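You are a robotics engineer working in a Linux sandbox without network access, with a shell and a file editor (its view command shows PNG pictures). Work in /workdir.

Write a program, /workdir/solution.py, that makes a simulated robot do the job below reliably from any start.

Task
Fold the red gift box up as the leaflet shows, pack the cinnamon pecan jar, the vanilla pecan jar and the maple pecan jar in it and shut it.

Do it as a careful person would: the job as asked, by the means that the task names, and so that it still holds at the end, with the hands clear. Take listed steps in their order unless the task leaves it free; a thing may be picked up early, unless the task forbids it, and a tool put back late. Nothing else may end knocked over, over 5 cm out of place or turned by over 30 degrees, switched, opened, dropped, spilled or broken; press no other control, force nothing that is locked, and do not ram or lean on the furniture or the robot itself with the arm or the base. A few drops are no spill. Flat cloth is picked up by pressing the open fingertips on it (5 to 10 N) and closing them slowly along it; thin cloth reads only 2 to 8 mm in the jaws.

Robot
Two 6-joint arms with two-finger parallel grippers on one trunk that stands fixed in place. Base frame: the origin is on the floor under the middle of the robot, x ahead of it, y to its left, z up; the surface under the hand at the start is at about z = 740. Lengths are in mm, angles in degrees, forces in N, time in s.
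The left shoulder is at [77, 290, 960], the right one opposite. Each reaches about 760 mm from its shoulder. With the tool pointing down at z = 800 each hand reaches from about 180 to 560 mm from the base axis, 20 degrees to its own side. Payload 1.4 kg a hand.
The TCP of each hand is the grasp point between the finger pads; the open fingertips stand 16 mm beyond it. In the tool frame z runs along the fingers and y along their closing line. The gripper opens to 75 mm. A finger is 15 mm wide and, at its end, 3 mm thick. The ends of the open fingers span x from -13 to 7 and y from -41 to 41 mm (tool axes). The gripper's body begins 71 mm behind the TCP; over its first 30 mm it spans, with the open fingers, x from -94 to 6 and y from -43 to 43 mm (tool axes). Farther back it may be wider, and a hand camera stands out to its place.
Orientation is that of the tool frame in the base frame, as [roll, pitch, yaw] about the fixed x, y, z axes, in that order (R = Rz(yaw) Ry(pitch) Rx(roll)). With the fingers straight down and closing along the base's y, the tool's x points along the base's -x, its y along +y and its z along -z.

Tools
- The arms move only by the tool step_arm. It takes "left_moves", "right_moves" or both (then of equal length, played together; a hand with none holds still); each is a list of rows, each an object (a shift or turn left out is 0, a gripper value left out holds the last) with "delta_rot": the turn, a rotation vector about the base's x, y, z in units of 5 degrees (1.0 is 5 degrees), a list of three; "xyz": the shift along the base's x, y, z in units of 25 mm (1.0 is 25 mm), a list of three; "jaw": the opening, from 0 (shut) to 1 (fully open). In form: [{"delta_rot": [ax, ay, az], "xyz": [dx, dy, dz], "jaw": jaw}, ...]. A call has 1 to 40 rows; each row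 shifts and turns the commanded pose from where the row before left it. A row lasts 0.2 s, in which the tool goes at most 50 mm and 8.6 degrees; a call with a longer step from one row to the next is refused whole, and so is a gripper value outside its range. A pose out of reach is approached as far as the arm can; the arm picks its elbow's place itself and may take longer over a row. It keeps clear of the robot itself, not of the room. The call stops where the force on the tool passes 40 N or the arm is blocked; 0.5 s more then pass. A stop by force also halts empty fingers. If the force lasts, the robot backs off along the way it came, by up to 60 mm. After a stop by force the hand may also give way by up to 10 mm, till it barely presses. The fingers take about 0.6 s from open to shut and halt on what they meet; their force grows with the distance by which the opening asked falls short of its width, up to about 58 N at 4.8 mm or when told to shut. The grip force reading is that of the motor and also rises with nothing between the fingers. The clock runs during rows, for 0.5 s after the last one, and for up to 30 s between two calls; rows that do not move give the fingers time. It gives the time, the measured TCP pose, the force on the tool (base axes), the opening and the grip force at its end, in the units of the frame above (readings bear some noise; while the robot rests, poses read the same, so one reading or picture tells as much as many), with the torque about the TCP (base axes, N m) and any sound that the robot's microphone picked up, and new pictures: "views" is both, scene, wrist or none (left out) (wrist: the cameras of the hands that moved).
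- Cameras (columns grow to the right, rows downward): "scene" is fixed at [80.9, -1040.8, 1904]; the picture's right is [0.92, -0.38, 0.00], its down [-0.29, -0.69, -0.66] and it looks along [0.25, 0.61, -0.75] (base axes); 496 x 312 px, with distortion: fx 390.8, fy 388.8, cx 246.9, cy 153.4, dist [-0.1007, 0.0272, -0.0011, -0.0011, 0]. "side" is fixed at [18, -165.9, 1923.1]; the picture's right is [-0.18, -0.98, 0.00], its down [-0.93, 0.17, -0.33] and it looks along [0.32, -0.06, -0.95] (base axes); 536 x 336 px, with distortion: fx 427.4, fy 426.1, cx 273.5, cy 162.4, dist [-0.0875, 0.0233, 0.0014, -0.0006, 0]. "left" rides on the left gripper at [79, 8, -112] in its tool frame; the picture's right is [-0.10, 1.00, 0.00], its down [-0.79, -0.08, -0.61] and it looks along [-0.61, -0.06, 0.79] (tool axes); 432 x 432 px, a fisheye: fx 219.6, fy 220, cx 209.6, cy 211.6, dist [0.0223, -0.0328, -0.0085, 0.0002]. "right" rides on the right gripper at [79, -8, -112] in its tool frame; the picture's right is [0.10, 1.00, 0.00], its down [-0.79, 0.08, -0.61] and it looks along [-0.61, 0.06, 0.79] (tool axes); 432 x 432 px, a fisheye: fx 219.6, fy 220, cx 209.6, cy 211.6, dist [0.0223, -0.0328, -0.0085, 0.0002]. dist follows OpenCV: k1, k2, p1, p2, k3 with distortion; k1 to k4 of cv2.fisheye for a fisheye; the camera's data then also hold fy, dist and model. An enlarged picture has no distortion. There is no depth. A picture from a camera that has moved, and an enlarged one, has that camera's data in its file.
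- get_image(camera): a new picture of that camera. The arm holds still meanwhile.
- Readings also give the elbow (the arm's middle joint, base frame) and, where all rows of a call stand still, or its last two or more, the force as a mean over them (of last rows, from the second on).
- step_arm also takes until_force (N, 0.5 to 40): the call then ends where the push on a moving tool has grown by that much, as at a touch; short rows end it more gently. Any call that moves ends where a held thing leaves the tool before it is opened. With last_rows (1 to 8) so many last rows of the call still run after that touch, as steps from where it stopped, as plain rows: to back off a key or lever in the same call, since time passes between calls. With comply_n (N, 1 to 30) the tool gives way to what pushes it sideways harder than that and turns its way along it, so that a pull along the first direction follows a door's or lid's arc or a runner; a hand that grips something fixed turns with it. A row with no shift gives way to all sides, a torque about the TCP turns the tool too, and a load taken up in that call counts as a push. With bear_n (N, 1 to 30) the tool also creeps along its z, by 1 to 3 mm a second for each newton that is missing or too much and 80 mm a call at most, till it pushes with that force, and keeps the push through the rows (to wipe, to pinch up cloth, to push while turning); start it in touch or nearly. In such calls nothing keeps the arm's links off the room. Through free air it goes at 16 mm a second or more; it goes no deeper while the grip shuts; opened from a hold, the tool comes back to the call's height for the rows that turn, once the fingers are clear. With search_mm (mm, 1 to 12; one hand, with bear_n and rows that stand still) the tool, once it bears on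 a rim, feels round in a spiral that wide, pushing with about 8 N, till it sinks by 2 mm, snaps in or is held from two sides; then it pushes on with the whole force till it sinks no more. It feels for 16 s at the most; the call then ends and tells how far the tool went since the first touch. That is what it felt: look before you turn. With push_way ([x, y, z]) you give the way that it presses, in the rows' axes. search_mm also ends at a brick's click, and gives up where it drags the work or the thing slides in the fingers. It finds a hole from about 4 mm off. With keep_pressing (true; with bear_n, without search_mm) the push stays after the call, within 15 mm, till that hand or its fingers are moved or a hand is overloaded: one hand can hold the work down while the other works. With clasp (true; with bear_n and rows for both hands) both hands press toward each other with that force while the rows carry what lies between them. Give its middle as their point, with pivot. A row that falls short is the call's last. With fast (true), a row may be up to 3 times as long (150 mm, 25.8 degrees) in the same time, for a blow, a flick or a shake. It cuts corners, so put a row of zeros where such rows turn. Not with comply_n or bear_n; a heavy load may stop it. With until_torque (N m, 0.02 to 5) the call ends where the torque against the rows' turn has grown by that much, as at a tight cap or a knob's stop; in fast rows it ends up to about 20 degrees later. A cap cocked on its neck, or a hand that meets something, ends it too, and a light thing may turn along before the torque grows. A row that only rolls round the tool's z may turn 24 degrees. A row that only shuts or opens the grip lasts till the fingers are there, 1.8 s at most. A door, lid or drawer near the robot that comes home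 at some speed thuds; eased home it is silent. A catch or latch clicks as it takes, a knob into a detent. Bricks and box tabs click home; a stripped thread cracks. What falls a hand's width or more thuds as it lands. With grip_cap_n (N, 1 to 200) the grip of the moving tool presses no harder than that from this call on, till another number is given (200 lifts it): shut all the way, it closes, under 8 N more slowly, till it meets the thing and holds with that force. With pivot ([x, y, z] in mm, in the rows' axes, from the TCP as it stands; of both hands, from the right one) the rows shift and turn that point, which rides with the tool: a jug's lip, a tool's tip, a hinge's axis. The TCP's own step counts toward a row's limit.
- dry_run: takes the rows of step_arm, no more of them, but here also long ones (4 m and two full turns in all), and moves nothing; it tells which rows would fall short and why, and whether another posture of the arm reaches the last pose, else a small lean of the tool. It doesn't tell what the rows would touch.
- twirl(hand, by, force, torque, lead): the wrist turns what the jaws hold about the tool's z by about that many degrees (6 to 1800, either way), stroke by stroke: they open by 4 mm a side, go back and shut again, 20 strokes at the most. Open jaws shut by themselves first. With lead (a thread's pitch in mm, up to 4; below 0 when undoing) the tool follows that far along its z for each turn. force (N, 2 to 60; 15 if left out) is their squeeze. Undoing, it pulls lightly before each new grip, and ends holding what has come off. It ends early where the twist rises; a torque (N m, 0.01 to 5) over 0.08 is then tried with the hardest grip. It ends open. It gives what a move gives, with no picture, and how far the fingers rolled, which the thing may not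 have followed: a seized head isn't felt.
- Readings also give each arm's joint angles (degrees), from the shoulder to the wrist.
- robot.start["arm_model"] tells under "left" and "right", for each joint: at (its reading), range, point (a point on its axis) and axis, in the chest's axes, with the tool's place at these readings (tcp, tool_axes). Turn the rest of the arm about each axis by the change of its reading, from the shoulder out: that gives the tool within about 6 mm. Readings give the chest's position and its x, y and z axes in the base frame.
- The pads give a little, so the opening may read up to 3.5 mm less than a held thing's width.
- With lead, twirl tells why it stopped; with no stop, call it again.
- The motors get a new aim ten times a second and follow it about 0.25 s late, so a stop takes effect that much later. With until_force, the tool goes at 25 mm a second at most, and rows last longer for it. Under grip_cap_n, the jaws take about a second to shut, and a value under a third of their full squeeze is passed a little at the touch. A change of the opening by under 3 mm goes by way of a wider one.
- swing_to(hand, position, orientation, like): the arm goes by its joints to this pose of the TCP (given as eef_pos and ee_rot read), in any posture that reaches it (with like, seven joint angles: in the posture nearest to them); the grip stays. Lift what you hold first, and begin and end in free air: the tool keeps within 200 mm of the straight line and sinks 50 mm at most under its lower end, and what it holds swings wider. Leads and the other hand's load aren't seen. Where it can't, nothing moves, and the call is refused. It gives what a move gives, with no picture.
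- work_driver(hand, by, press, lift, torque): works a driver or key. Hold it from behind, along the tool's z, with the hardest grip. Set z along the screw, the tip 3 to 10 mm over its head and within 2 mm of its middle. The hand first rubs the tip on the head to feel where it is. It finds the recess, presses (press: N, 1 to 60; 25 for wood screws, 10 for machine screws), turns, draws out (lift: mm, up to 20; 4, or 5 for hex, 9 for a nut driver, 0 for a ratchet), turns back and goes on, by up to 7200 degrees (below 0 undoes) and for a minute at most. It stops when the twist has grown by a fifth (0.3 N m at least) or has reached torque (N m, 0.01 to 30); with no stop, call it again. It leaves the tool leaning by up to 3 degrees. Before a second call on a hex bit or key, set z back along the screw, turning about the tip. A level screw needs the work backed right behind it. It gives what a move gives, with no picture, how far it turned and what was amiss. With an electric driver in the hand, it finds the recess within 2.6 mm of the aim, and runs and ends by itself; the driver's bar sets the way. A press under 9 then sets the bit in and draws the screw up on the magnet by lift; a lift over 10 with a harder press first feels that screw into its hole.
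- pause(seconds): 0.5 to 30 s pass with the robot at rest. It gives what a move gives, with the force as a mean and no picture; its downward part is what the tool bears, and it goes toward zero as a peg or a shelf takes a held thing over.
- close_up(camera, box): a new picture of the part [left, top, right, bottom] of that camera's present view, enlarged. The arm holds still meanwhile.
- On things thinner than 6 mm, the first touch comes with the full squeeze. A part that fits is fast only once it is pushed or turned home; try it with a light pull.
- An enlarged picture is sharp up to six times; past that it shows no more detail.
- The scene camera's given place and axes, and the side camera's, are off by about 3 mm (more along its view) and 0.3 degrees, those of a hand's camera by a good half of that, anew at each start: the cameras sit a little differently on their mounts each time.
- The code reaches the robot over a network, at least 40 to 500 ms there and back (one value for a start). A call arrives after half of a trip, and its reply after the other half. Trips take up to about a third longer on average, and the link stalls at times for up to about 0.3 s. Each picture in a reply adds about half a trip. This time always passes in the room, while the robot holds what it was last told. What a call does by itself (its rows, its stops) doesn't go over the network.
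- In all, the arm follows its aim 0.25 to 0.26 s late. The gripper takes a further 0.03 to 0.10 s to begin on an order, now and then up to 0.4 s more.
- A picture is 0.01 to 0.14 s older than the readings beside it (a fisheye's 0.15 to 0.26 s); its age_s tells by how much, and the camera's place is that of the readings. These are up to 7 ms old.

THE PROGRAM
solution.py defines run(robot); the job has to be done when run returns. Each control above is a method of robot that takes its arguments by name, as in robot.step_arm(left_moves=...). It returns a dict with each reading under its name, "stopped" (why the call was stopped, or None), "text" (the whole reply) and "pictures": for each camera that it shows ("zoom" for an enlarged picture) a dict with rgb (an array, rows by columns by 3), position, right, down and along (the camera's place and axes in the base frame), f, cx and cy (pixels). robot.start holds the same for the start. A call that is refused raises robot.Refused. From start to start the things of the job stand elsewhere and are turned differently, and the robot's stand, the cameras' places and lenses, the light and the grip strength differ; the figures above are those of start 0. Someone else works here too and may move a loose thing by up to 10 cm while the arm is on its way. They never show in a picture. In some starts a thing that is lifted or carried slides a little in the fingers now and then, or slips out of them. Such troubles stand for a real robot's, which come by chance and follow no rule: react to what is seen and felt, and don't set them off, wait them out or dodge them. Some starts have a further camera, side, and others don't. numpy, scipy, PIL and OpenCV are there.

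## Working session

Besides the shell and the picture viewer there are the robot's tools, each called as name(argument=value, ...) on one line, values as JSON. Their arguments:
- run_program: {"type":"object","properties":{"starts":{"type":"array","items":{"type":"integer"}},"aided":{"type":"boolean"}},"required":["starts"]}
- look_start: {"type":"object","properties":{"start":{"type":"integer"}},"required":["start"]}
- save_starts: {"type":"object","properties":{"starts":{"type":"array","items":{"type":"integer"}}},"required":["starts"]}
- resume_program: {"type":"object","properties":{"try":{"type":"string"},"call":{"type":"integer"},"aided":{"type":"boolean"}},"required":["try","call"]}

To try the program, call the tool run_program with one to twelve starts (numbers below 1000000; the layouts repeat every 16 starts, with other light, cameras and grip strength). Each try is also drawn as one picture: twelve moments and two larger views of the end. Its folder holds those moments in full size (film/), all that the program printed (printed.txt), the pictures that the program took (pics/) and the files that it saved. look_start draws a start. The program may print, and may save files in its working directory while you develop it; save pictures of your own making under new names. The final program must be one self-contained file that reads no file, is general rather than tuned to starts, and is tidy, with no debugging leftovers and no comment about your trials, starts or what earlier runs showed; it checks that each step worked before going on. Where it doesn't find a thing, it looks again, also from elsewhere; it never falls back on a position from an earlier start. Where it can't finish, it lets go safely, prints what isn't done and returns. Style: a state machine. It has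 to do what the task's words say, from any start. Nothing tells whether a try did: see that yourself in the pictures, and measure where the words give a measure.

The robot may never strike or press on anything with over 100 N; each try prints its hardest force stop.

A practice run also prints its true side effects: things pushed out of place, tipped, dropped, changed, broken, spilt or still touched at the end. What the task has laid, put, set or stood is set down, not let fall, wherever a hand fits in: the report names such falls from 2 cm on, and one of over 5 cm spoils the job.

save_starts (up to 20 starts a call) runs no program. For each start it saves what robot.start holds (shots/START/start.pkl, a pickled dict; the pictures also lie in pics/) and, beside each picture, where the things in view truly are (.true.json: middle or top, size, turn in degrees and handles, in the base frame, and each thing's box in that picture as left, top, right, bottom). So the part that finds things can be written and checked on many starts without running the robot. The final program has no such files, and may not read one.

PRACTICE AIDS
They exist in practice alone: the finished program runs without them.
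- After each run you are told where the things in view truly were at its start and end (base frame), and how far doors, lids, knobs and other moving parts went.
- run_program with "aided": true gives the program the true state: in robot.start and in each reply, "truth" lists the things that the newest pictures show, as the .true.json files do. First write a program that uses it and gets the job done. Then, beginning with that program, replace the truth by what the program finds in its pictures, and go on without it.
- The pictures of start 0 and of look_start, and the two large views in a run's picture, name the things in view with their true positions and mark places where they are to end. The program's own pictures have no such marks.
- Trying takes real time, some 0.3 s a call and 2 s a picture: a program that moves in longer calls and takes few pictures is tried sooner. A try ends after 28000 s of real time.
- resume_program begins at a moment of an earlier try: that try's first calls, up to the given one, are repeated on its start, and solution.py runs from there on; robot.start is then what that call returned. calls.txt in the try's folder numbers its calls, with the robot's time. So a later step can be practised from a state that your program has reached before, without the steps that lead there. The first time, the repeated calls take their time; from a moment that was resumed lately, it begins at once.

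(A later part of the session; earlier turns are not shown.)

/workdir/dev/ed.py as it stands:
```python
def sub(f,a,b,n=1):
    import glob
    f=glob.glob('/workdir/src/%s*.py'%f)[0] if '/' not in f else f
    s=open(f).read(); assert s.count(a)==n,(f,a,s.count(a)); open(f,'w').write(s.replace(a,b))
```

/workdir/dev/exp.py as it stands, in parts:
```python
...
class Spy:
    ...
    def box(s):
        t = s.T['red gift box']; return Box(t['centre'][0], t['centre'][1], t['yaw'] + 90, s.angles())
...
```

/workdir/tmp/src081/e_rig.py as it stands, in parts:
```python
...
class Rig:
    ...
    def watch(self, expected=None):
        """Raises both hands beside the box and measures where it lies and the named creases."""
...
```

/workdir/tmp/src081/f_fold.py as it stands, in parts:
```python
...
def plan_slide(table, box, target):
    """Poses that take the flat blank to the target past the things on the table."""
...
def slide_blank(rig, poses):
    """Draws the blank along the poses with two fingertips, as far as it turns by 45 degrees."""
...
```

```bash
cd /workdir && cat src/d_table.py src/g_jars.py src/e_rig.py
```

```text
# ---------------------------------------------------------------- seeing the jars and the table

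JARS = ('cinnamon', 'vanilla', 'maple')
JAR_RADIUS, JAR_HEIGHT, LID_HEIGHT, LABEL_RADIUS = 24, 43, 11, 18
WAYS = np.array([cos_sin(angle) for angle in range(0, 360, 24)])
Lid = namedtuple('Lid', 'jar spot score')


def grid(low, high, cell, height):
    """Points that cover a rectangle at a height over the table."""
    x, y = np.meshgrid(np.arange(low[0], high[0], cell), np.arange(low[1], high[1], cell), indexing='ij')
    return np.stack([x, y, np.full(x.shape, TABLE + height)], -1).astype(float)


def name_lid(view, middle, hidden):
    """The jar whose lid the view shows at that point, by the colour round its pale label, or None."""
    def ring(image, radius):
        return sample(image, view.project(middle + radius * np.c_[WAYS, np.zeros(len(WAYS))])[None])[0]

    label, rim = ring(view.rgb, LABEL_RADIUS - 3.5), ring(view.rgb, JAR_RADIUS - 3)
    paper = np.median(label, 0)
    even = np.sort(label.min(1))[hidden + 1] > 0.78 * paper.min()
    filled = np.sort(ring(view.rgb, 8)[:, 1])[9] > 0.8 * paper[1]
    standing = ring((view.table | view.card).astype('f4'), JAR_RADIUS + 9).mean() > 0.25
    if not (even and filled and standing and paper.min() > max(0.62 * paper.max(), 0.7 * view.table_pallor)):
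        return None
    red, green, blue = np.median(rim, 0) / paper
    if red < 0.85 * green:
        return 'maple'
    if blue < 0.82 * green:
        return 'cinnamon' if green > 0.5 else None
    return 'vanilla' if green > 0.75 and ring(view.table.astype('f4'), 12).mean() < 0.5 else None


def shows_nuts(view, middle):
    """Whether there is brown under the lid at that point."""
    flank = middle + 16 * unit((view.position - middle) * (1, 1, 0))
    red, green, blue = sample(view.rgb, view.project([flank - np.outer((22, 27, 32), UP)]))[0].T
    return bool(((green < 135) & (red > 1.05 * green) & (red < 1.9 * green)).any())


def find_lids(view, low=(130, -640), high=(800, 640), height=JAR_HEIGHT, cell=2.0, hidden=2):
    """The jar lids within a rectangle: pale discs in a yellow, white or green rim, hidden in so many ways at most."""
    def ring(image, radius):
        return np.array([np.roll(image, tuple(np.round(-way * radius / cell).astype(int)), (0, 1)) for way in WAYS])

    def steps(image, radius, depth):
        """How much the image falls off, in each way, at the edge of a disc of that radius and depth."""
        top, skirt = (cv2.blur(sample(image, view.project(points - drop * UP)), (2, 2)) for drop in (0, depth))
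        inner = np.maximum(ring(top, radius - 3.5), ring(top, radius - 2))
        return inner - np.where(near_side, ring(skirt, radius + 3), ring(top, radius + 3))

    lids, points = [], grid(low, high, cell, height)
    to_camera = unit(view.position - points)
    near_side = np.einsum('wk,xyk->wxy', WAYS, to_camera[..., :2]) > 0
    levels = np.log(view.rgb + 40)
    pallor, warmth = levels.min(-1), 2.2 * np.minimum(levels[..., 0] - levels[..., 1], 0.1)
    rim_steps = sum(np.maximum(steps(image, JAR_RADIUS, LID_HEIGHT), 0) for image in (pallor, warmth))
    for plain, falls in ((False, steps(pallor, LABEL_RADIUS, 0)), (True, rim_steps)):
        contrast = np.sort(falls, 0)[hidden] * (to_camera[..., 2] > 0.45)
        count, labels = cv2.connectedComponents((contrast > 0.07).astype(np.uint8))
        for label in range(1, count):
            weights = contrast[labels == label]
            middle = np.average(points[labels == label], 0, weights ** 2) - vec(cell, cell, 0) / 2
            jar = name_lid(view, middle, hidden)
            if jar and len(weights) > 2 and (jar == 'vanilla') == plain:
                lids.append(Lid(jar, middle[:2], weights.max() * (1 if shows_nuts(view, middle) else 0.4)))
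    return lids


def covers_card(views, middle):
    """Whether, in one of the views, something the size of a lid hides the card at that point."""
    disc = np.concatenate([middle + radius * np.c_[WAYS, np.zeros(len(WAYS))] for radius in (6, 13)])
    return min(sample(view.card.astype('f4'), view.project(disc)[None]).mean() for view in views) < 0.35


def find_jars(views):
    """For each jar that the views show, the spot on which they agree best."""
    lids = [lid for view in views for lid in find_lids(view) if lid.score > 0.06]
    spots = {}
    for jar in ('maple', 'cinnamon', 'vanilla'):
        own = [lid for lid in lids
               if lid.jar == jar and all(np.linalg.norm(lid.spot - spot) > 35 for spot in spots.values())]
        groups = [[other for other in own if np.linalg.norm(other.spot - lid.spot) < 25] for lid in own]
        if groups:
            best = max(groups, key=lambda group: sum(lid.score ** 2 for lid in group))
            spots[jar] = np.average([lid.spot for lid in best], 0, [lid.score ** 2 for lid in best])
    return spots


class TableMap:
    """The table top and the things on it, other than the blank and the jars."""
    LOW, HIGH, CELL = vec(100, -700), vec(860, 700), 4

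    def __init__(self, views, box, jars):
        points = grid(self.LOW, self.HIGH, self.CELL, 0)
        self.spots = points[..., :2]
        votes = sum(sample((view.table - 0.3 * view.lit).astype('f4'), view.project(points))
                    * unit(points - view.position)[..., 2] ** 2 for view in views)
        bare = cv2.medianBlur((votes > 0.05).astype(np.uint8), 5)
        blank = np.zeros_like(bare)
        for polygon in np.split(self.cells(outline_of(box)[:, :2])[:, ::-1].astype('i4'), EDGE_SPLITS):
            cv2.fillPoly(blank, [polygon], 1)
        blank = cv2.dilate(blank, np.ones((5, 5), np.uint8))
        _, parts = cv2.connectedComponents(cv2.morphologyEx(bare | blank, cv2.MORPH_OPEN, np.ones((5, 5), np.uint8)))
        joined = parts == parts[tuple(self.cells(box.pose[:2]))]
        top = cv2.fillConvexPoly(np.zeros_like(bare), cv2.convexHull(cv2.findNonZero(bare * joined)), 1)
        self.inland = self.distances(top)
        things = (self.inland > 12) & (bare == 0) & (blank == 0)
        for spot in jars.values():
            things &= np.linalg.norm(self.spots - spot, axis=-1) > JAR_RADIUS + 16
        things = cv2.morphologyEx(things.astype(np.uint8), cv2.MORPH_OPEN, np.ones((6, 6), np.uint8))
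        self.free = self.distances(1 - things)
        self.front = self.spots[top.sum(1) > 0.6 * top.sum(1).max(), 0, 0].min()

    def distances(self, mask):
        return cv2.distanceTransform(mask, cv2.DIST_L2, 5).clip(max=1000) * self.CELL

    def cells(self, spots):
        return np.clip(np.round((spots - self.LOW) / self.CELL), 0, np.array(self.spots.shape[:2]) - 1).astype(int)

    def clearance(self, spots, jars=()):
        """How far each spot is from the nearest thing, counting jars at the given spots."""
        cells = self.cells(spots)
        return np.min([self.free[cells[..., 0], cells[..., 1]]]
                      + [np.linalg.norm(spots - jar, axis=-1) - JAR_RADIUS for jar in jars], 0)


# ---------------------------------------------------------------- handling the jars

GRASP_HEIGHT, PACK_LEAN = 27, 28
SLOTS = (-56, 0, 56)
BEAM_CORNER = vec(155, 430, 836)
CAMERA_CORNERS = np.array(list(itertools.product((70, 104), (-22, 22), (-140, -106))))
Grasp = namedtuple('Grasp', 'hand place lean')


def jar_goal(grasp, height, jaw):
    return goal(grasp.place, grasp.hand, height * UP, 0, grasp.lean, 0, jaw, ZERO)


def camera_clear(target, table, others):
    """Whether the hand's camera keeps off the robot's beam and the things on the table."""
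    corners = target.position + CAMERA_CORNERS @ target.axes.T
    beyond_beam = np.maximum(np.abs(corners) - BEAM_CORNER, 0)
    low = corners[corners[:, 2] < TABLE + 55, :2]
    return np.linalg.norm(beyond_beam, axis=1).min() > 22 and (table.clearance(low, others) > 15).all()


def plan_grasp(rig, hand, spot, lean, table, others):
    """The heading from which the hand best takes or sets down a jar at that spot, or None."""
    options = []
    for heading in range(10, -111, -10):
        grasp = Grasp(hand, Place(*spot, hand.side * heading), lean)
        misses, slack, joints = [], [], hand.arm.home
        for height in (90, GRASP_HEIGHT):
            joints, miss = hand.arm.inverse(*jar_goal(grasp, height, 75)[:2], joints)
            misses.append(miss)
            slack.append(hand.arm.slack(joints))
        if max(misses) < 1 and min(slack) > 5 and camera_clear(jar_goal(grasp, GRASP_HEIGHT, 75), table, others):
            fingers = grasp.place.world([(x, y, 0) for x in (-20, 15) for y in (-45, 45)])[:, :2]
            bearing = np.degrees(np.arctan2(*(spot - hand.foot)[::-1]))
            room = min(table.clearance(fingers, others).min(), 25)
            options.append((room + 0.3 * min(*slack, 25) - 0.08 * abs(heading + 20 - hand.side * bearing), grasp))
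    return next((grasp for _, grasp in sorted(options, key=lambda option: -option[0])
                 if rig.reaches(hand, [jar_goal(grasp, height, 75) for height in (110, GRASP_HEIGHT - 8)])), None)


def in_the_way(spots, poses):
    """Which jar spots the sliding blank, the folding hands or the standing lid would need."""
    work = Place(*poses[-1])
    swept = np.concatenate([Place(*pose).world(BLANK_EDGE)[:, :2] for pose in [*poses[::2], poses[-1]]])
    brushed = np.array([np.linalg.norm(swept - spot, axis=1).min() < JAR_RADIUS + 20 for spot in spots])
    x, y = np.transpose(spots)
    beside = (abs(x - ear_place(work).x - 12) < 112) & (abs(y - work.y) < 350)
    return brushed | beside | (abs(y) < 225) | (abs(y - work.y) < 200)


def plan_parking(rig, hand, spot, table, others, poses):
    """How to take a jar and where to put it so that it is out of the way and can be packed from there, or None."""
    spots = table.spots[::5, ::5][table.inland[::5, ::5] > JAR_RADIUS + 20]
    spots = spots[(hand.side * spots[:, 1] > 0) & (table.clearance(spots, others) > JAR_RADIUS + 35)]
    for margin in ((0, 0), (-12, 0), (12, 0), (0, -12 * hand.side)):
        spots = spots[~in_the_way(spots + margin, poses)]
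    reach = np.linalg.norm(spots - hand.foot, axis=1)
    costs = (np.linalg.norm(spots - spot, axis=1) + 3 * np.maximum(abs(reach - 400) - 130, 0)
             + 4 * np.maximum(95 - table.clearance(spots, others), 0))
    for lean in (PACK_LEAN, 14, 0, 39, -14, 49, 53):
        take = plan_grasp(rig, hand, spot, lean, table, others)
        for target in spots[np.argsort(costs)][:12] if take else ():
            put = plan_grasp(rig, hand, target, lean, table, others)
            if put and plan_grasp(rig, hand, target, PACK_LEAN, table, others):
                return take, put
    return None


def check_jar(hand):
    tell([hand], 'jar')  #dev
    if hand.opening < 36:
        raise Trouble('the jar is not in the fingers')


def gate(box, hand, jaw):
    """The point beside the box by which a hand passes the standing lid."""
    return goal(box, hand, (-20, 255, 105), PACK_LEAN, 0, -90, jaw, ZERO)


def take_jar(rig, jar, grasp, spots):
    """Comes down on the jar, looking for it on the way, and takes it. Keeps the jars' spots up to date."""
    hand, higher = grasp.hand, 2.3 * max(grasp.lean - PACK_LEAN, 0)
    rig.travel({hand: jar_goal(grasp, 95 + higher, 75)}, 90)
    for height in (75 + higher, 66):
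        rig.settle([hand])
        spot, view = spots.pop(jar), rig.view(hand)
        lids = [lid for lid in find_lids(view, spot - 75, spot + 75, cell=1.0, hidden=4)
                if lid.jar == jar and lid.score > 0.15]
        seen_jar(rig, jar, view, spot, lids)  #dev
        if not lids:
            raise Trouble(f'the {jar} jar is not where it was')
        spots[jar] = max(lids, key=lambda lid: lid.score).spot
        if np.linalg.norm(spots[jar] - spot) > 15:
            raise Trouble(f'the {jar} jar stands elsewhere')
        grasp = grasp._replace(place=Place(*spots[jar], grasp.place.yaw))
        rig.go({hand: [jar_goal(grasp, height, 75)]}, step=20)
    del spots[jar]
    rig.go({hand: [jar_goal(grasp, GRASP_HEIGHT, 75)]}, step=10)
    rig.settle([hand])
    rig.go({hand: [jar_goal(grasp, GRASP_HEIGHT, 0)]}, grip_cap_n=30)
    check_jar(hand)
    return grasp


def carry_jar(rig, hand, path):
    for target in path:
        rig.go({hand: [target]})
        check_jar(hand)


def set_jar_down(rig, hand, target, lift):
    rig.go({hand: [target]}, step=12)
    check_jar(hand)
    rig.shift([hand], jaw=58, grip_cap_n=200)
    rig.shift([hand], lift * UP, step=20)


def park_jar(rig, take, put, table, others):
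    """Carries the jar just taken to its new spot, as low as the way allows."""
    free_way = table.clearance(np.linspace(take.place.pose[:2], put.place.pose[:2], 20), others).min() > 55
    way = [take._replace(place=Place(*pose)) for pose in np.linspace(take.place.pose, put.place.pose, 12)]
    height = next((height for height in range(GRASP_HEIGHT + (16 if free_way else 58), 130, 10)
                   if all(camera_clear(jar_goal(grasp, height, 0), table, others) for grasp in way)), 130)
    carry_jar(rig, take.hand, [jar_goal(take, height, 0), jar_goal(put, height, 0)])
    rig.settle([take.hand])
    set_jar_down(rig, take.hand, jar_goal(put, GRASP_HEIGHT - 2, 0), 70)


def pack_jar(rig, grasp, slot):
    """Carries the jar just taken round the lid and stands it in the box."""
    hand = grasp.hand

    def over_slot(height):
        return goal(rig.box, hand, (2, hand.side * slot, height), PACK_LEAN, 0, -90, 0, ZERO)

    carry_jar(rig, hand, [jar_goal(grasp, 90, 0), gate(rig.box, hand, 0), over_slot(105)])
    rig.aim([hand])
    set_jar_down(rig, hand, over_slot(GRASP_HEIGHT + 1), 82)


# ---------------------------------------------------------------- moving the hands

class Trouble(Exception):
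    """A step cannot go on as planned."""


Goal = namedtuple('Goal', 'position axes jaw push')
TIP, PALM_EDGE = (0, 0, 16), (6, 0, -71)


def goal(place, hand, point, out=0, back=0, spin=0, jaw=0, on=TIP, push=ZERO):
    """Puts the tool's point `on` at a point of the place; all is mirrored for the right hand.

    The hand leans out to its own side and back toward the robot, and spins about its fingers.
    """
    mirror = vec(1, hand.side, 1)
    axes = place.axes @ rx(-hand.side * out) @ ry(-back) @ rz(hand.side * spin) @ DOWN
    return Goal(place.world(mirror * point) - axes @ (mirror * on), axes, jaw, place.axes @ (mirror * push))


FINGER_OUTLINE = np.array([(-30, 0.4, -11), (-10, 0.4, 12), (6.5, -0.1, 15.5), (6.5, 2.9, 15.5), (6.5, 8.4, -12)])


def find_mount(view, position, axes, opening):
    """How far a hand's camera sits off its given place, in its own axes, by where it sees the open fingers."""
    steps = np.linspace(-1, 1, 37)
    shifts = np.stack(np.meshgrid(5 * steps, 4 * steps, 8 * steps), -1).reshape(len(steps), -1, 3)
    light, contrast = cv2.GaussianBlur(view.rgb.max(-1), (0, 0), 0.8), 0
    for side in (1, -1):
        outline = (FINGER_OUTLINE + (0, opening / 2, 0)) * (1, side, 1)
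        corners = (position + outline @ axes.T - view.position) @ view.axes
< truncated lines 300-304 >
    return shifts.reshape(-1, 3)[contrast.argmax()]


class Hand:
    """One arm: where it reads, where it truly is and where it was last sent.

    The readings' error is modelled as six joint offsets, a shift and the sag of two wrist joints.
    The nudge is what the last look showed beyond that model.
    """
    ERROR_MEAN = np.r_[np.zeros(9), 1, 1.5]
    ERROR_SPREAD = vec(1.5, 1.5, 1.5, 4, 4, 4, 15, 15, 15, 1.5, 1.5)
    JOINT_STIFFNESS = vec(250, 350, 330, 13, 12.5, 10) * 1000

    def __init__(self, name, start):
        self.name, self.tag, self.side = name, name[0].upper(), 1 if name == 'left' else -1
        self.arm = Arm(start['arm_model'][name], start['chest position'])
        self.foot = self.arm.points[0, :2]
        self.errors, self.nudge = np.zeros(11), ZERO
        self.information = np.diag(self.ERROR_SPREAD ** -2.0)
        self.evidence = self.information @ self.ERROR_MEAN
        self.update(start)
        self.mount = find_mount(View(start['pictures'][name]), *self.reading, self.opening)
        self.command, self.bias = self.reading, np.zeros(6)
        self.goal = Goal(*self.pose(), self.opening, ZERO)

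    def update(self, reply):
        roll, pitch, yaw = reply[self.name + '_ee_rot']
        self.reading = vec(*reply[self.name + '_eef_pos']), rz(yaw) @ ry(pitch) @ rx(roll)
        self.joints = vec(*reply[self.name + '_joint angles'])[Arm.JOINTS]
        self.force = vec(*reply[self.name + '_force'])
        self.opening = reply[self.name + '_opening']

    def wrist_load(self, joints):
        place, axes, points, ways = self.arm.forward(joints)
        weight_at = place + axes @ vec(-44, 0, -130)
        return 0.0069 * (ways[3:5] * np.cross(weight_at - points[3:5], -UP)).sum(1)

    def offsets(self, joints):
        return self.errors[:6] + np.r_[0, 0, 0, self.errors[9:] * self.wrist_load(joints), 0]

    def pose(self):
        """The tool's true place and axes."""
        joints = self.arm.inverse(*self.reading, self.joints)[0]
        read, true = self.arm.forward(joints), self.arm.forward(joints + self.offsets(joints))
        position = self.reading[0] + true[0] - read[0] + self.errors[6:9] + self.nudge
        return position, true[1] @ read[1].T @ self.reading[1]

    def view(self, picture):
        """A picture of this hand's camera, from where the camera truly is."""
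        view, (position, axes) = View(picture), self.pose()
        turn = axes @ self.reading[1].T
        lens = position + turn @ (view.position + view.axes @ self.mount - self.reading[0])
        return view.displaced(lens - view.position, turn_of(turn))

    def learn(self, believed, found, covariance):
        """Takes in that the camera stood at `found` rather than at `believed`."""
        position, turn = self.pose()[0], turn_of(found.axes @ believed.axes.T)
        seen = found.position + rotation(turn) @ (position - believed.position)
        place, _, points, ways = self.arm.forward(self.joints + self.offsets(self.joints))
        by_joint = np.vstack([np.radians(np.cross(ways, place - points).T), ways.T])
        slopes = np.c_[by_joint, np.eye(6)[:, :3], by_joint[:, 3:5] * self.wrist_load(self.joints)]
        weighted = slopes.T @ np.linalg.inv(np.diag(vec(1, 1, 1, 0.25, 0.25, 0.25) ** 2) + covariance)
        self.information += weighted @ slopes
        self.evidence += weighted @ (np.r_[seen - position + self.nudge, turn] + slopes @ self.errors)
        self.errors = np.linalg.solve(self.information, self.evidence)
        self.nudge = self.nudge + seen - self.pose()[0]
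        self.learnt = np.r_[seen - position, turn]  #dev

    def encode(self, target):
        """A goal as numbers that can be blended: place, lean, spin, opening and push."""
        lean = unit(np.cross(UP, -target.axes[:, 2])) * np.degrees(np.arccos(np.clip(-target.axes[2, 2], -1, 1)))
        upright = rotation(-lean) @ target.axes @ DOWN
        spin = wrap(np.degrees(np.arctan2(upright[1, 0], upright[0, 0])) + 40 * self.side) - 40 * self.side
        return np.r_[target.position, lean[:2], spin, target.jaw, target.push]

    def advance(self, code, joints):
        """Makes the encoded goal this hand's; gives the command's shift and turn, and the joints there."""
        self.goal = Goal(code[:3], rotation((*code[3:5], 0)) @ rz(code[5]) @ DOWN, code[6], code[7:])
        offsets, position = self.offsets(joints), self.goal.position - self.errors[6:9] - self.nudge
        joints, miss = self.arm.inverse(position, self.goal.axes, joints + offsets, offsets)
        joints = joints - self.offsets(joints)
        place, axes, points, ways = self.arm.forward(joints)
        give = np.cross(ways, place + axes @ TIP - points) @ self.goal.push / self.JOINT_STIFFNESS
        place, axes = self.arm.forward(joints + np.degrees(give))[:2]
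        before, self.command = self.command, (place + self.bias[:3], rotation(self.bias[3:]) @ axes)
        return self.command[0] - before[0], turn_of(self.command[1] @ before[1].T), joints, miss

    def take_back(self, shift, turn):
        """Takes a part of the command back that the arm did not carry out."""
        self.command = self.command[0] - shift, rotation(-turn) @ self.command[1]

    def fall_short(self, distance, angle):
        (position, axes), self.bias = self.command, np.zeros(6)
        self.take_back(distance * unit(position - self.reading[0]), angle * unit(turn_of(axes @ self.reading[1].T)))


Row = namedtuple('Row', 'moves goals')
SHORTFALL = re.compile(r'(left|right) hand out of reach.*?short by ([\d.]+) mm and ([\d.]+) degrees')


class Rig:
    """Both hands, moved along paths of true poses, and what they know of the box."""

    def __init__(self, robot):
        self.robot = robot
        self.hands = self.left, self.right = [Hand(name, robot.start) for name in ('left', 'right')]
        self.box = None
        self.clicks = 0

    def other(self, hand):
        return self.right if hand is self.left else self.left

    def plan(self, paths, step, turn):
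        """Cuts the paths into rows; nothing is changed if one of them is out of reach."""
        rows, joints = [], {hand: hand.joints for hand in paths}
        before = {hand: (hand.goal, hand.command) for hand in paths}
        for targets in zip(*paths.values()):
            starts = np.array([hand.encode(hand.goal) for hand in paths])
            spans = np.array([hand.encode(target) for hand, target in zip(paths, targets)]) - starts
            lengths = [np.linalg.norm(spans[:, k:k + 3], axis=1) / most for k, most in ((0, step), (3, turn), (7, 8))]
            for share in np.linspace(0, 1, max(int(np.max(lengths) + 0.99), 1) + 1)[1:]:
                changes = {}
                for hand, code in zip(paths, starts + share * spans):
                    *changes[hand], joints[hand], miss = hand.advance(code, joints[hand])
                    if miss > 12:
                        note('miss', hand.name, code, joints[hand])  #dev
                        for each in paths:
                            each.goal, each.command = before[each]
                        raise Trouble(f'the {hand.name} hand cannot reach')
                parts = 1 + int(max(max(np.linalg.norm(shift) / 49, np.linalg.norm(twist) / 8.5)
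                                    for shift, twist in changes.values()))
                moves = {hand: {'xyz': (shift / 25 / parts).tolist(), 'delta_rot': (twist / 5 / parts).tolist(),
                                'jaw': float(np.clip(hand.goal.jaw / 75, 0, 1))}
                         for hand, (shift, twist) in changes.items()}
                rows += [Row(moves, {hand: hand.goal for hand in paths})] * parts
        return rows

    def reaches(self, hand, path):
        """Whether the hand can go along the path without meeting the robot."""
        double = copy.copy(hand)
        try:
            moves = [row.moves[double] for row in self.plan({double: path}, 200, 45)]
            return 'short by' not in self.robot.dry_run(**{hand.name + '_moves': moves})['text']
        except (Trouble, self.robot.Refused):
            return False

    def go(self, paths, step=35, turn=8, resumes=10, **options):
        """Plays each hand's list of goals, the lists together.

        It goes on where a row fell only a little short, and where card sprang out of the fingers.
        """
        legs = max(len(path) for path in paths.values())
        paths = {hand: list(path) + [path[-1]] * (legs - len(path)) for hand, path in paths.items()}
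        rows = self.plan(paths, step, turn)
        for first in range(0, len(rows), 40):
            moves = {hand.name + '_moves': [row.moves[hand] for row in rows[first:first + 40]] for hand in paths}
            reply = self.robot.step_arm(**moves, **options)
            self.take(reply)
            stopped, text = reply['stopped'], reply['text']
            if not stopped and 'out of reach' not in text:
                continue
            last = min(first + int(re.search(r'row (\d+)', text + ' row 1')[1]), len(rows)) - 1
            short = {name: vec(*amounts) for name, *amounts in SHORTFALL.findall(text)}
            for hand in paths:
                hand.goal = rows[last].goals[hand]
                for row in rows[:last:-1]:
                    hand.take_back(25 * vec(*row.moves[hand]['xyz']), 5 * vec(*row.moves[hand]['delta_rot']))
                if stopped:
                    hand.command = hand.reading
                elif hand.name in short:
                    hand.fall_short(*short[hand.name])
            slight = short and all((amounts < (20, 12)).all() for amounts in short.values())
            if not resumes or not ('left the tool' in stopped if stopped else slight):
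                for hand in paths:
                    hand.goal, hand.bias = Goal(*hand.pose(), hand.goal.jaw, ZERO), np.zeros(6)
                raise Trouble(stopped or 'a hand cannot reach')
            rest = rows[last + (not stopped):]
            if rest:
                self.go({hand: [row.goals[hand] for row in rest] for hand in paths}, step, turn, resumes - 1, **options)
            return

    def take(self, reply):
        for hand in self.hands:
            hand.update(reply)
        self.clicks += sum(line.count('click') for line in reply['text'].split('\n') if 'heard' in line)

    def settle(self, hands):
        """Takes up what the hands rest short of their goals."""
        for _ in range(3):
            paths = {}
            for hand in hands:
                position, axes = hand.pose()
                error = np.r_[hand.goal.position - position, turn_of(hand.goal.axes @ axes.T)]
                if np.abs(error[:3]).max() > 1 or np.abs(error[3:]).max() > 1.5:
                    hand.bias = hand.bias + 0.9 * np.clip(error, -15, 15)
                    paths[hand] = [hand.goal]
            if not paths:
                break
            self.go(paths)

    def shift(self, hands, by=ZERO, jaw=None, push=None, **options):
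        self.go({hand: [Goal(hand.goal.position + by, hand.goal.axes, hand.goal.jaw if jaw is None else jaw,
                             hand.goal.push if push is None else push)] for hand in hands}, **options)

    def travel(self, goals, height):
        """Goes up, over at a height that clears the work, and down."""
        def raised(target):
            lack = TABLE + height - (target.position + target.axes @ TIP)[2]
            return target._replace(position=target.position + max(lack, 0) * UP, push=ZERO)

        self.go({hand: [raised(hand.goal), raised(target), target] for hand, target in goals.items()})

    def land(self, hands, drop, force):
        """Sets the fingertips down by drop and presses with that force."""
        self.shift(hands, -drop * UP, step=6)
        self.shift(hands, push=-min(force, 16) * UP)
        for _ in range(6):
            off = [hand for hand in hands if abs(force - hand.force[2]) > 2.5]
            if not off:
                break
            self.go({hand: [hand.goal._replace(
                position=hand.goal.position + UP * np.clip((hand.force[2] + hand.goal.push[2]) / 2.2, -4, 5),
                push=-force * UP)] for hand in off})

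    def view(self, hand):
        return hand.view(self.robot.get_image(camera=hand.name)['pictures'][hand.name])

    def scene_view(self):
        return View(self.robot.get_image(camera='scene')['pictures']['scene'])

    def measure(self, hands, views, box, slide, loose=(), view_spread=(3, 1)):
        """Fits the box to the hands' views and corrects the hands by it. Gives None if it does not fit."""
        fit = fit_outline(views, box, spreads(box, slide, loose), [view_spread] * len(views))
        good = [hits > 30 and overlap([view], fit.box) > 0.55 for view, hits in zip(fit.views, fit.hits)]
        for k in np.flatnonzero(good):
            hands[k].learn(views[k], fit.views[k], fit.covariances[k])
        seen(self, hands, views, box, fit, good, slide, loose)  #dev
        return fit.box if any(good) else None

    def aim(self, hands):
        """Brings the hands to their goals as their cameras show the box, which must not have moved."""
        if self.measure(hands, [self.view(hand) for hand in hands], self.box, 0, view_spread=(5, 2)) is None:
            raise Trouble('the box is not where it was')
        self.shift(hands)
        self.settle(hands)

    def approach(self, goals, height):
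        self.travel(goals, height)
        self.aim(list(goals))

    def glance(self, hands, expected):
        """Measures the named creases, and where the box lies, from where the hands are."""
        views = [self.view(hand) for hand in hands]
        box = self.measure(hands, views, rough_angles(views, self.box.folded(expected), expected), 3, expected)
        if box is None:
            raise Trouble('the box is not where it was')
        self.box = box

    def watch(self, expected=None):
        """Raises both hands beside the box and measures where it lies and the named creases."""
        expected = expected or {}
        stand = Place(np.clip(self.box.x, 340, 440), np.clip(self.box.y, -110, 110), 0)
        point, out = ((-10, 150, 285), 40) if self.box['back'] > 60 else ((-10, 165, 225), 25)
        self.travel({hand: goal(stand, hand, point, out, 12, -90, 75) for hand in self.hands}, 130)
        for hand in self.hands:
            hand.nudge = ZERO
        views = [self.view(hand) for hand in self.hands]
        box = self.box.folded(expected)
        for search in (False, True):
            if search:
                box = search_box(views + [self.scene_view()], box)
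            rough = rough_place(views, rough_angles(views, rough_place(views, box, 15), expected), 5)
            found = self.measure(self.hands, views, rough, 10, expected)
            if found is not None:
                self.box = found
                return views
        raise Trouble('the box is not to be seen')
```

```bash
cd /workdir && python3 - <<'E'
import sys; sys.path.insert(0,'/workdir/dev')
from ed import sub
sub('f', "wide, tight = min(length + 11, 75), 0.93 * length", "wide, tight = min(length + 11, 75), max(length - 12, 48.5)")
sub('g', "cell=1.0, hidden=4)", "cell=1.0, hidden=5)")
sub('i', """        self.visits = Counter()

    def find_blank""", """        self.state, self.visits = 'find_blank', Counter()

    def find_blank""")
sub('i', """    def slide_to(self, place, tolerance=(22, 25, 8)):""", '''    def look_afresh(self):
        """Measures where the box lies, and the loose creases of the present state."""
        fixed = [name + hand.tag for name in ('outer', 'inner') for hand in self.locked]
        self.rig.watch({name: self.rig.box[name] for name in self.STATES[self.state][2] if name not in fixed})

    def slide_to(self, place, tolerance=(22, 25, 8)):''')
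sub('i', """        slide_blank(rig, plan_slide(self.table, rig.box, place))
        rig.watch()
""", """        slide_blank(rig, plan_slide(self.table, rig.box, place))
        self.look_afresh()
""")
E
cat dev/hooks.py | head -80; grep -n "def rough_angles" -A22 src/c_vision.py; grep -n "def spreads" -A12 src/c_vision.py
```

```text
# ---- dev hooks
import pickle, time, os, traceback, builtins
np.set_printoptions(precision=1, suppress=True, linewidth=200)
LOG = open('log.txt', 'w'); G = type('G', (), {})
def note(*a): LOG.write('  ' + ' '.join(str(np.round(x, 1)) if isinstance(x, (list, np.ndarray)) else str(x) for x in a) + '\n'); LOG.flush()
def print(*a): note('!!', ' '.join(map(str, a))[:130])
NAMES = {'front wall': 'front', 'back wall': 'back', 'lid': 'lid', 'tuck flap': 'flap'}
for _a, _b in (('left', 'L'), ('right', 'R')):
    NAMES.update({_a + ' ' + k: v + _b for k, v in {'outer wall': 'outer', 'wall top': 'top', 'inner wall': 'inner', 'front ear': 'front_ear', 'back ear': 'back_ear', 'lid wing': 'wing'}.items()})
def ints(v): return ','.join('%d' % round(x) for x in v)
def short(k): return k.replace('front_ear', 'fe').replace('back_ear', 'be')
class Spy:
    def __init__(s, robot): s._r = robot; s.start = robot.start; s.Refused = robot.Refused; s.n = 0; s.T = {}; s.t = 0; s.note(robot.start)
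    def note(s, r):
        s.t = r.get('time') or s.t
        for t in r.get('truth') or []: s.T[t['name']] = t
        for line in (r.get('text') or '').split('\n'):
            if 'heard' in line or line and not line.startswith(('taken', 'time', 'left_', 'right_', 'chest', 'left joints', 'right joints', 'truth', 'stops so far')) and 'picture' not in line[:40] and 'times; it has' not in line: note(' >', s.n, line.replace('out of reach, approached as far as the arm can', 'OOR').split(' (the readings')[0][:150])
    def __getattr__(s, k):
        def f(**kw):
            if k == 'step_arm': s.T = {}
            r = getattr(s._r, k)(**kw); s.n += 1; s.note(r); return r
        return f
    def angles(s): return {NAMES[k[13:]]: t['now'] for k, t in s.T.items() if k[13:] in NAMES}
    def pose(s):
        t = s.T.get('red gift box'); return t and vec(t['centre'][0], t['centre'][1], wrap(t['yaw'] + 90), t['tilt'])
def slim(v): return dict(rgb=cv2.imencode('.png', v.rgb.astype('u1'))[1], position=v.position, right=v.axes[:, 0], down=v.axes[:, 1], along=v.axes[:, 2], f=v.focal[0], fy=v.focal[1], cx=v.centre[0], cy=v.centre[1], model='fisheye' if v.fisheye else 'x', dist=v.distortion)
def shot(tag, v, box=None):
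    im = v.rgb.astype('u1')[..., ::-1].copy()
    if box is not None:
        for u in v.project(outline_of(box)): cv2.circle(im, (int(round(u[0])), int(round(u[1]))), 0, (255, 255, 0))
    cv2.imwrite('%04d_%s.jpg' % (G.spy.n, tag.replace(' ', '-')), im)
def seen(rig, hands, views, prior, fit, good, slide, loose):
    sp = G.spy; A = sp.angles(); p = sp.pose(); b = fit.box
    for t in 'LR':
        if 'inner' + t in A: A['inner' + t] += A.pop('top' + t, b['top' + t]) - b['top' + t]
    an = ' '.join('%s=%d%s' % (short(k), round(b[k]), '/%d' % round(A[k]) if k in A else '') for k in CREASES if k in loose or k in A and abs(A[k] - b[k]) > 5)
    hs = ' '.join('%s%d/%.2f%s' % (h.tag, n, overlap([v], b), '(%s)' % ints(h.learnt[:3]) if g else 'BAD') for h, n, v, g in zip(hands, fit.hits, fit.views, good))
    note(sp.n, 'look' if slide else 'aim', ints(b.pose) if slide else '', '' if p is None else 'err %s%s' % (ints(wrap(b.pose - p[:3])), ' tilt %d' % p[3] if p[3] > 1.5 else ''), hs, an)
    pickle.dump(([slim(v) for v in views], prior.pose, prior.angles, slide, list(loose), p, A), open('%04d_fit.pkl' % sp.n, 'wb'))
    for h, v in zip(hands, fit.views): shot(('look' if slide else 'aim') + h.tag, v, b)
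def tell(hands, tag, camera=None):
    rig = G.job.rig; box = rig.box; o = ''
    for h in rig.hands if hands is rig else hands:
        p, R = h.pose(); p = p + R @ TIP
        o += ' | %s %s e %s F %s o%.1f' % (h.tag, ints(box.local(p)), ints((p - h.goal.position - h.goal.axes @ TIP) @ box.axes), ints(h.force @ box.axes), h.opening)
    if camera and SAVED: shot(tag, rig.view(camera)); o += ' ' + ' '.join('%s=%d' % (k, v) for k, v in G.spy.angles().items() if k in ('lid', 'flap', 'back', 'front', 'top' + camera.tag))
    note(G.spy.n, tag + o)
def probe(hand, tag):
    if not SAVED: return tell([hand], tag)
    sp = G.spy; rig = G.job.rig
    for c in ('scene', 'side'):
        if c not in sp.start['pictures']: continue
        v = View(sp.start['pictures'][c]); p = rig.box.world((0, 50 * hand.side, 40)); u = v.project(p); r = 120 * v.focal[0] / np.linalg.norm(p - v.position)
        try: shot(tag + '_' + c, View(sp.close_up(camera=c, box=[int(x) for x in (*(u - r), *(u + r))])['pictures']['zoom']))
        except Exception as e: note(repr(e))
    shot(tag, rig.view(hand)); rig.view(rig.other(hand)); A = sp.angles(); p = sp.pose()
    tell([hand], tag + ' ' + ' '.join('%s=%d' % (short(k), round(A[k])) for k in ('front', 'back', *(n + hand.tag for n in ('outer', 'top', 'inner'))) if k in A) + ('' if p is None else ' @' + ints(p)))
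def snap(tag, at=(0, 0, 40), size=110):
    sp = G.spy; rig = G.job.rig
    if not SAVED: return
    for c in ('scene', 'side'):
        try:
            v = View(sp.get_image(camera=c)['pictures'][c]) if c not in G.cams else G.cams[c]; G.cams[c] = v
            p = rig.box.world(at); u = v.project(p); r = size * v.focal[0] / np.linalg.norm(p - v.position)
            shot(tag + '_' + c, View(sp.close_up(camera=c, box=[int(x) for x in (*(u - r), *(u + r))])['pictures']['zoom']))
        except Exception as e: pass
    for h in rig.hands: shot(tag + '_' + h.tag, rig.view(h))
    tell(rig, tag); p = sp.pose(); note('   true', '' if p is None else ints(p), ' '.join('%s=%d' % (short(k), round(v)) for k, v in sorted(sp.angles().items())))
G.cams = {}; Hand.mount = ZERO
def true_jar(jar):
    t = G.spy.T.get(jar + ' pecan jar'); return ints(t['centre']) if t else '?'
def seen_jar(rig, jar, view, spot, lids):
    note(G.spy.n, jar, 'at', ints(spot), 'true', true_jar(jar), 'seen', ' '.join('%s %s %.2f' % (l.jar, ints(l.spot), l.score) for l in lids)); shot('jar', view); pickle.dump((slim(view), spot), open('%04d_jar.pkl' % G.spy.n, 'wb'))
def surveyed(job, views):
    note(G.spy.n, 'jars', ' '.join('%s %s (%s)' % (j, ints(s), true_jar(j)) for j, s in job.jars.items())); pickle.dump([slim(v) for v in views], open('%04d_survey.pkl' % G.spy.n, 'wb'))
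def mapped(job, views):
    pickle.dump(([slim(v) for v in views], job.rig.box.pose, job.jars), open('map.pkl', 'wb'))
    t = job.table; im = np.dstack([t.inland > 0, (t.inland > 0) & (t.free > 0), (t.inland > 0) & (t.free > 0)]).astype('u1') * 200
97:def rough_angles(views, box, creases):
98-    """Tries each of these creases over its whole range, with a slight preference for where it is."""
99-    expected = box
100-    for name in list(creases) * 2:
101-        trials = [box.folded({name: angle}) for angle in expected[name] + np.arange(-132, 133, 6) if -45 < angle < 125]
102-        box = max(trials, key=lambda trial: overlap(views, trial) - 2e-4 * min(abs(trial[name] - expected[name]), 30))
103-    return box
104-
105-
106-def search_box(views, box):
107-    """Looks for the box all over the middle of the table, at any heading."""
108-    middle = box.local(outline_of(box)).mean(0)
109-    starts = [box.moved((*(vec(x, y, 0) - rz(yaw) @ middle)[:2], yaw))
110-              for x in (340, 420, 500) for y in range(-240, 241, 80) for yaw in range(-180, 180, 30)]
111-    starts.sort(key=lambda start: -overlap(views, start))
112-    by_heading = {start.yaw: start for start in starts[::-1]}
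113-    best = max((rough_place(views, start, 35, 45) for start in by_heading.values()), key=lambda b: overlap(views, b))
114-    return rough_place(views, best, 12)
115-
116-
117-def align_view(view, box):
118-    """The view moved so that the box it shows lies roughly where the box is."""
119-    seen = rough_place([view], box, 20)
202:def spreads(box, slide, loose=()):
203-    """How far the box's place and each crease may be off what is believed of them."""
204-    return np.r_[slide, slide, slide / 3, [12 if name in loose else 1.5 if box[name] else 0 for name in CREASES]]
205-
206-
```

```bash
cd /workdir && sed -n 80,140p dev/hooks.py; cat dev/brief.sh; sed -n 1,30p dev/fake.py | cut -c1-200; grep -n "run(\|state" dev/fake.py | cut -c1-200
```

```text
    t = job.table; im = np.dstack([t.inland > 0, (t.inland > 0) & (t.free > 0), (t.inland > 0) & (t.free > 0)]).astype('u1') * 200
    for b, c in ((job.rig.box, (0, 0, 255)), (Box(*job.work.pose), (0, 128, 0))): im[tuple(t.cells(outline_of(b)[:, :2]).T)] = c
    for s in job.jars.values(): cv2.circle(im, tuple(int(v) for v in t.cells(s)[::-1]), 6, (0, 128, 255))
    cv2.imwrite('map.png', im[::-1, ::-1]); note('work', job.work.pose, 'front', t.front)
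class Stop(BaseException): pass
def enter(job, state, troubled):
    LOG.write('# %d %s t=%d real=%d\n' % (G.spy.n, state, G.spy.t, time.time() - G.t0)); LOG.flush()
    job.rig.robot = None; pickle.dump((job, state, troubled, G.spy.n), open('s%d.pkl' % G.spy.n, 'wb')); job.rig.robot = G.spy
    if troubled:
        G.troubles += 1
        for h in job.rig.hands: shot('trouble' + h.tag, job.rig.view(h))
        shot('trouble', View(G.spy.get_image(camera='scene')['pictures']['scene'])); tell(job.rig, 'trouble')
    if state == UNTIL or G.troubles > TROUBLES: raise Stop
def run(robot):
    _dog.start(); import sys, types; _m = types.ModuleType('x'); _m.__dict__.update(globals()); sys.modules['<run_path>'] = sys.modules['sol'] = _m
    sp = G.spy = Spy(robot); G.t0 = time.time(); G.troubles = 0; state = 'find_blank'; troubled = False
    if SAVED:
        job, state, troubled, sp.n = pickle.load(open('/workdir/runs/%s.pkl' % SAVED, 'rb')); job.rig.robot = sp; job.rig.take(sp.pause(seconds=.5)); job.visits.clear()
    else: job = Job(sp)
    G.job = job
    try:
        if troubled: job.recover(state)
        state = job.run(state)
    except Stop: state = 'stopped'
    except Exception: note(traceback.format_exc()); state = 'crashed'
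    LOG.write('# END %s t=%d real=%d cpu=%d\n' % (state, sp.t, time.time() - G.t0, time.process_time())); LOG.flush()
#!/bin/bash
# brief.sh NNN : troubles, stops, last looks
cd /workdir/runs; for d in $1_*; do echo "== $d $(grep END $d/log.txt | cut -c3-30) | $(grep ' look ' $d/log.txt | tail -1 | sed 's/ [LR][0-9]*\/[0-9.]*([-0-9,]*)//g' | cut -c1-80)"; grep '!!\|OOR' $d/log.txt | grep -v "row [0-9]*:.*dry" | cut -c1-130 | awk '!/OOR/ || n++<2'; done
# offline kinematic check of the stages: from fake import *; trial(stage, x, y, yaw)
import sys, pickle, os, glob
exec(''.join(l for f in sorted(glob.glob('/workdir/src/*.py')) for l in open(f) if not l.rstrip().endswith('#dev')))
from scipy.spatial import cKDTree
from scipy.spatial.transform import Rotation as Rot
np.set_printoptions(precision=0, suppress=True, linewidth=200)
def _box(lo, hi, g=12):
    ax = [np.linspace(a, b, max(2, int((b - a) / g) + 1)) for a, b in zip(lo, hi)]; P = np.stack(np.meshgrid(*ax), -1).reshape(-1, 3)
    return P[((P == lo) | (P == hi)).any(1)]
OUT = np.array([(6.5,16),(-7,16),(-38.5,-21),(-54.5,-37),(-70.5,-46),(-91.5,-52),(-91.5,-62),(6.5,-62)], float)
_f = np.concatenate([np.linspace(a, b, int(np.linalg.norm(b - a) / 5) + 2) for a, b in zip(OUT, np.roll(OUT, -1, 0))])
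import functools
@functools.lru_cache(None)
def cloud(name, w):
    t = np.interp(-_f[:, 1], (-16, 12, 54), (3, 8.5, 25)); sg = 1 if name == 'left' else -1
    parts = {'finger': np.concatenate([np.c_[_f[:, 0], s * (w / 2 + k * t), _f[:, 1]] for s in (1, -1) for k in (0, 1)]),
      'body': np.r_[_box(vec(-94, -48, -85), vec(6, 48, -68)), _box(vec(-92, -w / 2 - 25, -72), vec(6, w / 2 + 25, -66))],
      'motor': np.array([(-44 + r * np.cos(a), r * np.sin(a), z) for z in range(-270, -80, 15) for r in [32 if z > -170 else 45] for a in np.arange(0, 6.28, .4)]),
      'camera': np.r_[np.linspace((-14, 0, -105), (80, 8 * sg, -118), 14), _box(vec(72, 8 * sg - 14, -140), vec(104, 8 * sg + 14, -106))]}
    return np.concatenate(list(parts.values())), np.concatenate([[k] * len(v) for k, v in parts.items()])
HANDS = ('left', 'right'); START = pickle.load(open('/workdir/shots/9/start.pkl', 'rb'))
class Fake:
    Refused = RuntimeError
    def __init__(s):
        s.start = START; s.r = {k: v for k, v in s.start.items() if k not in ('pictures', 'truth')}; s.r['text'] = 'heard click click'; s.r['stopped'] = None
        s.arm = {h: Arm(s.start['arm_model'][h], s.start['chest position']) for h in HANDS}; s.p = {h: Hand(h, START).reading for h in HANDS}
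        s.q = {h: s.arm[h].home.copy() for h in HANDS}; s.w = dict.fromkeys(HANDS, 75.); s.t = 0; s.worst = {}; s.path = []; s.n = 0
    def note(s, k, d, what):
        if d < s.worst.get(k, (1e9,))[0]: s.worst[k] = (float(d), '%s@%d' % (what, s.n))
    def clouds(s):
46:    def dry_run(s, **kw): return {'text': ''}
86:    FAKE = Fake(); job = Job(FAKE); state, angles, n = STAGES[stage]; job.rig.box = Box(*pose, angles); job.work = job.ear_place = Place(*pose); EAR_X = pose[0]
88:    for _ in range(n): getattr(job, state)()
```

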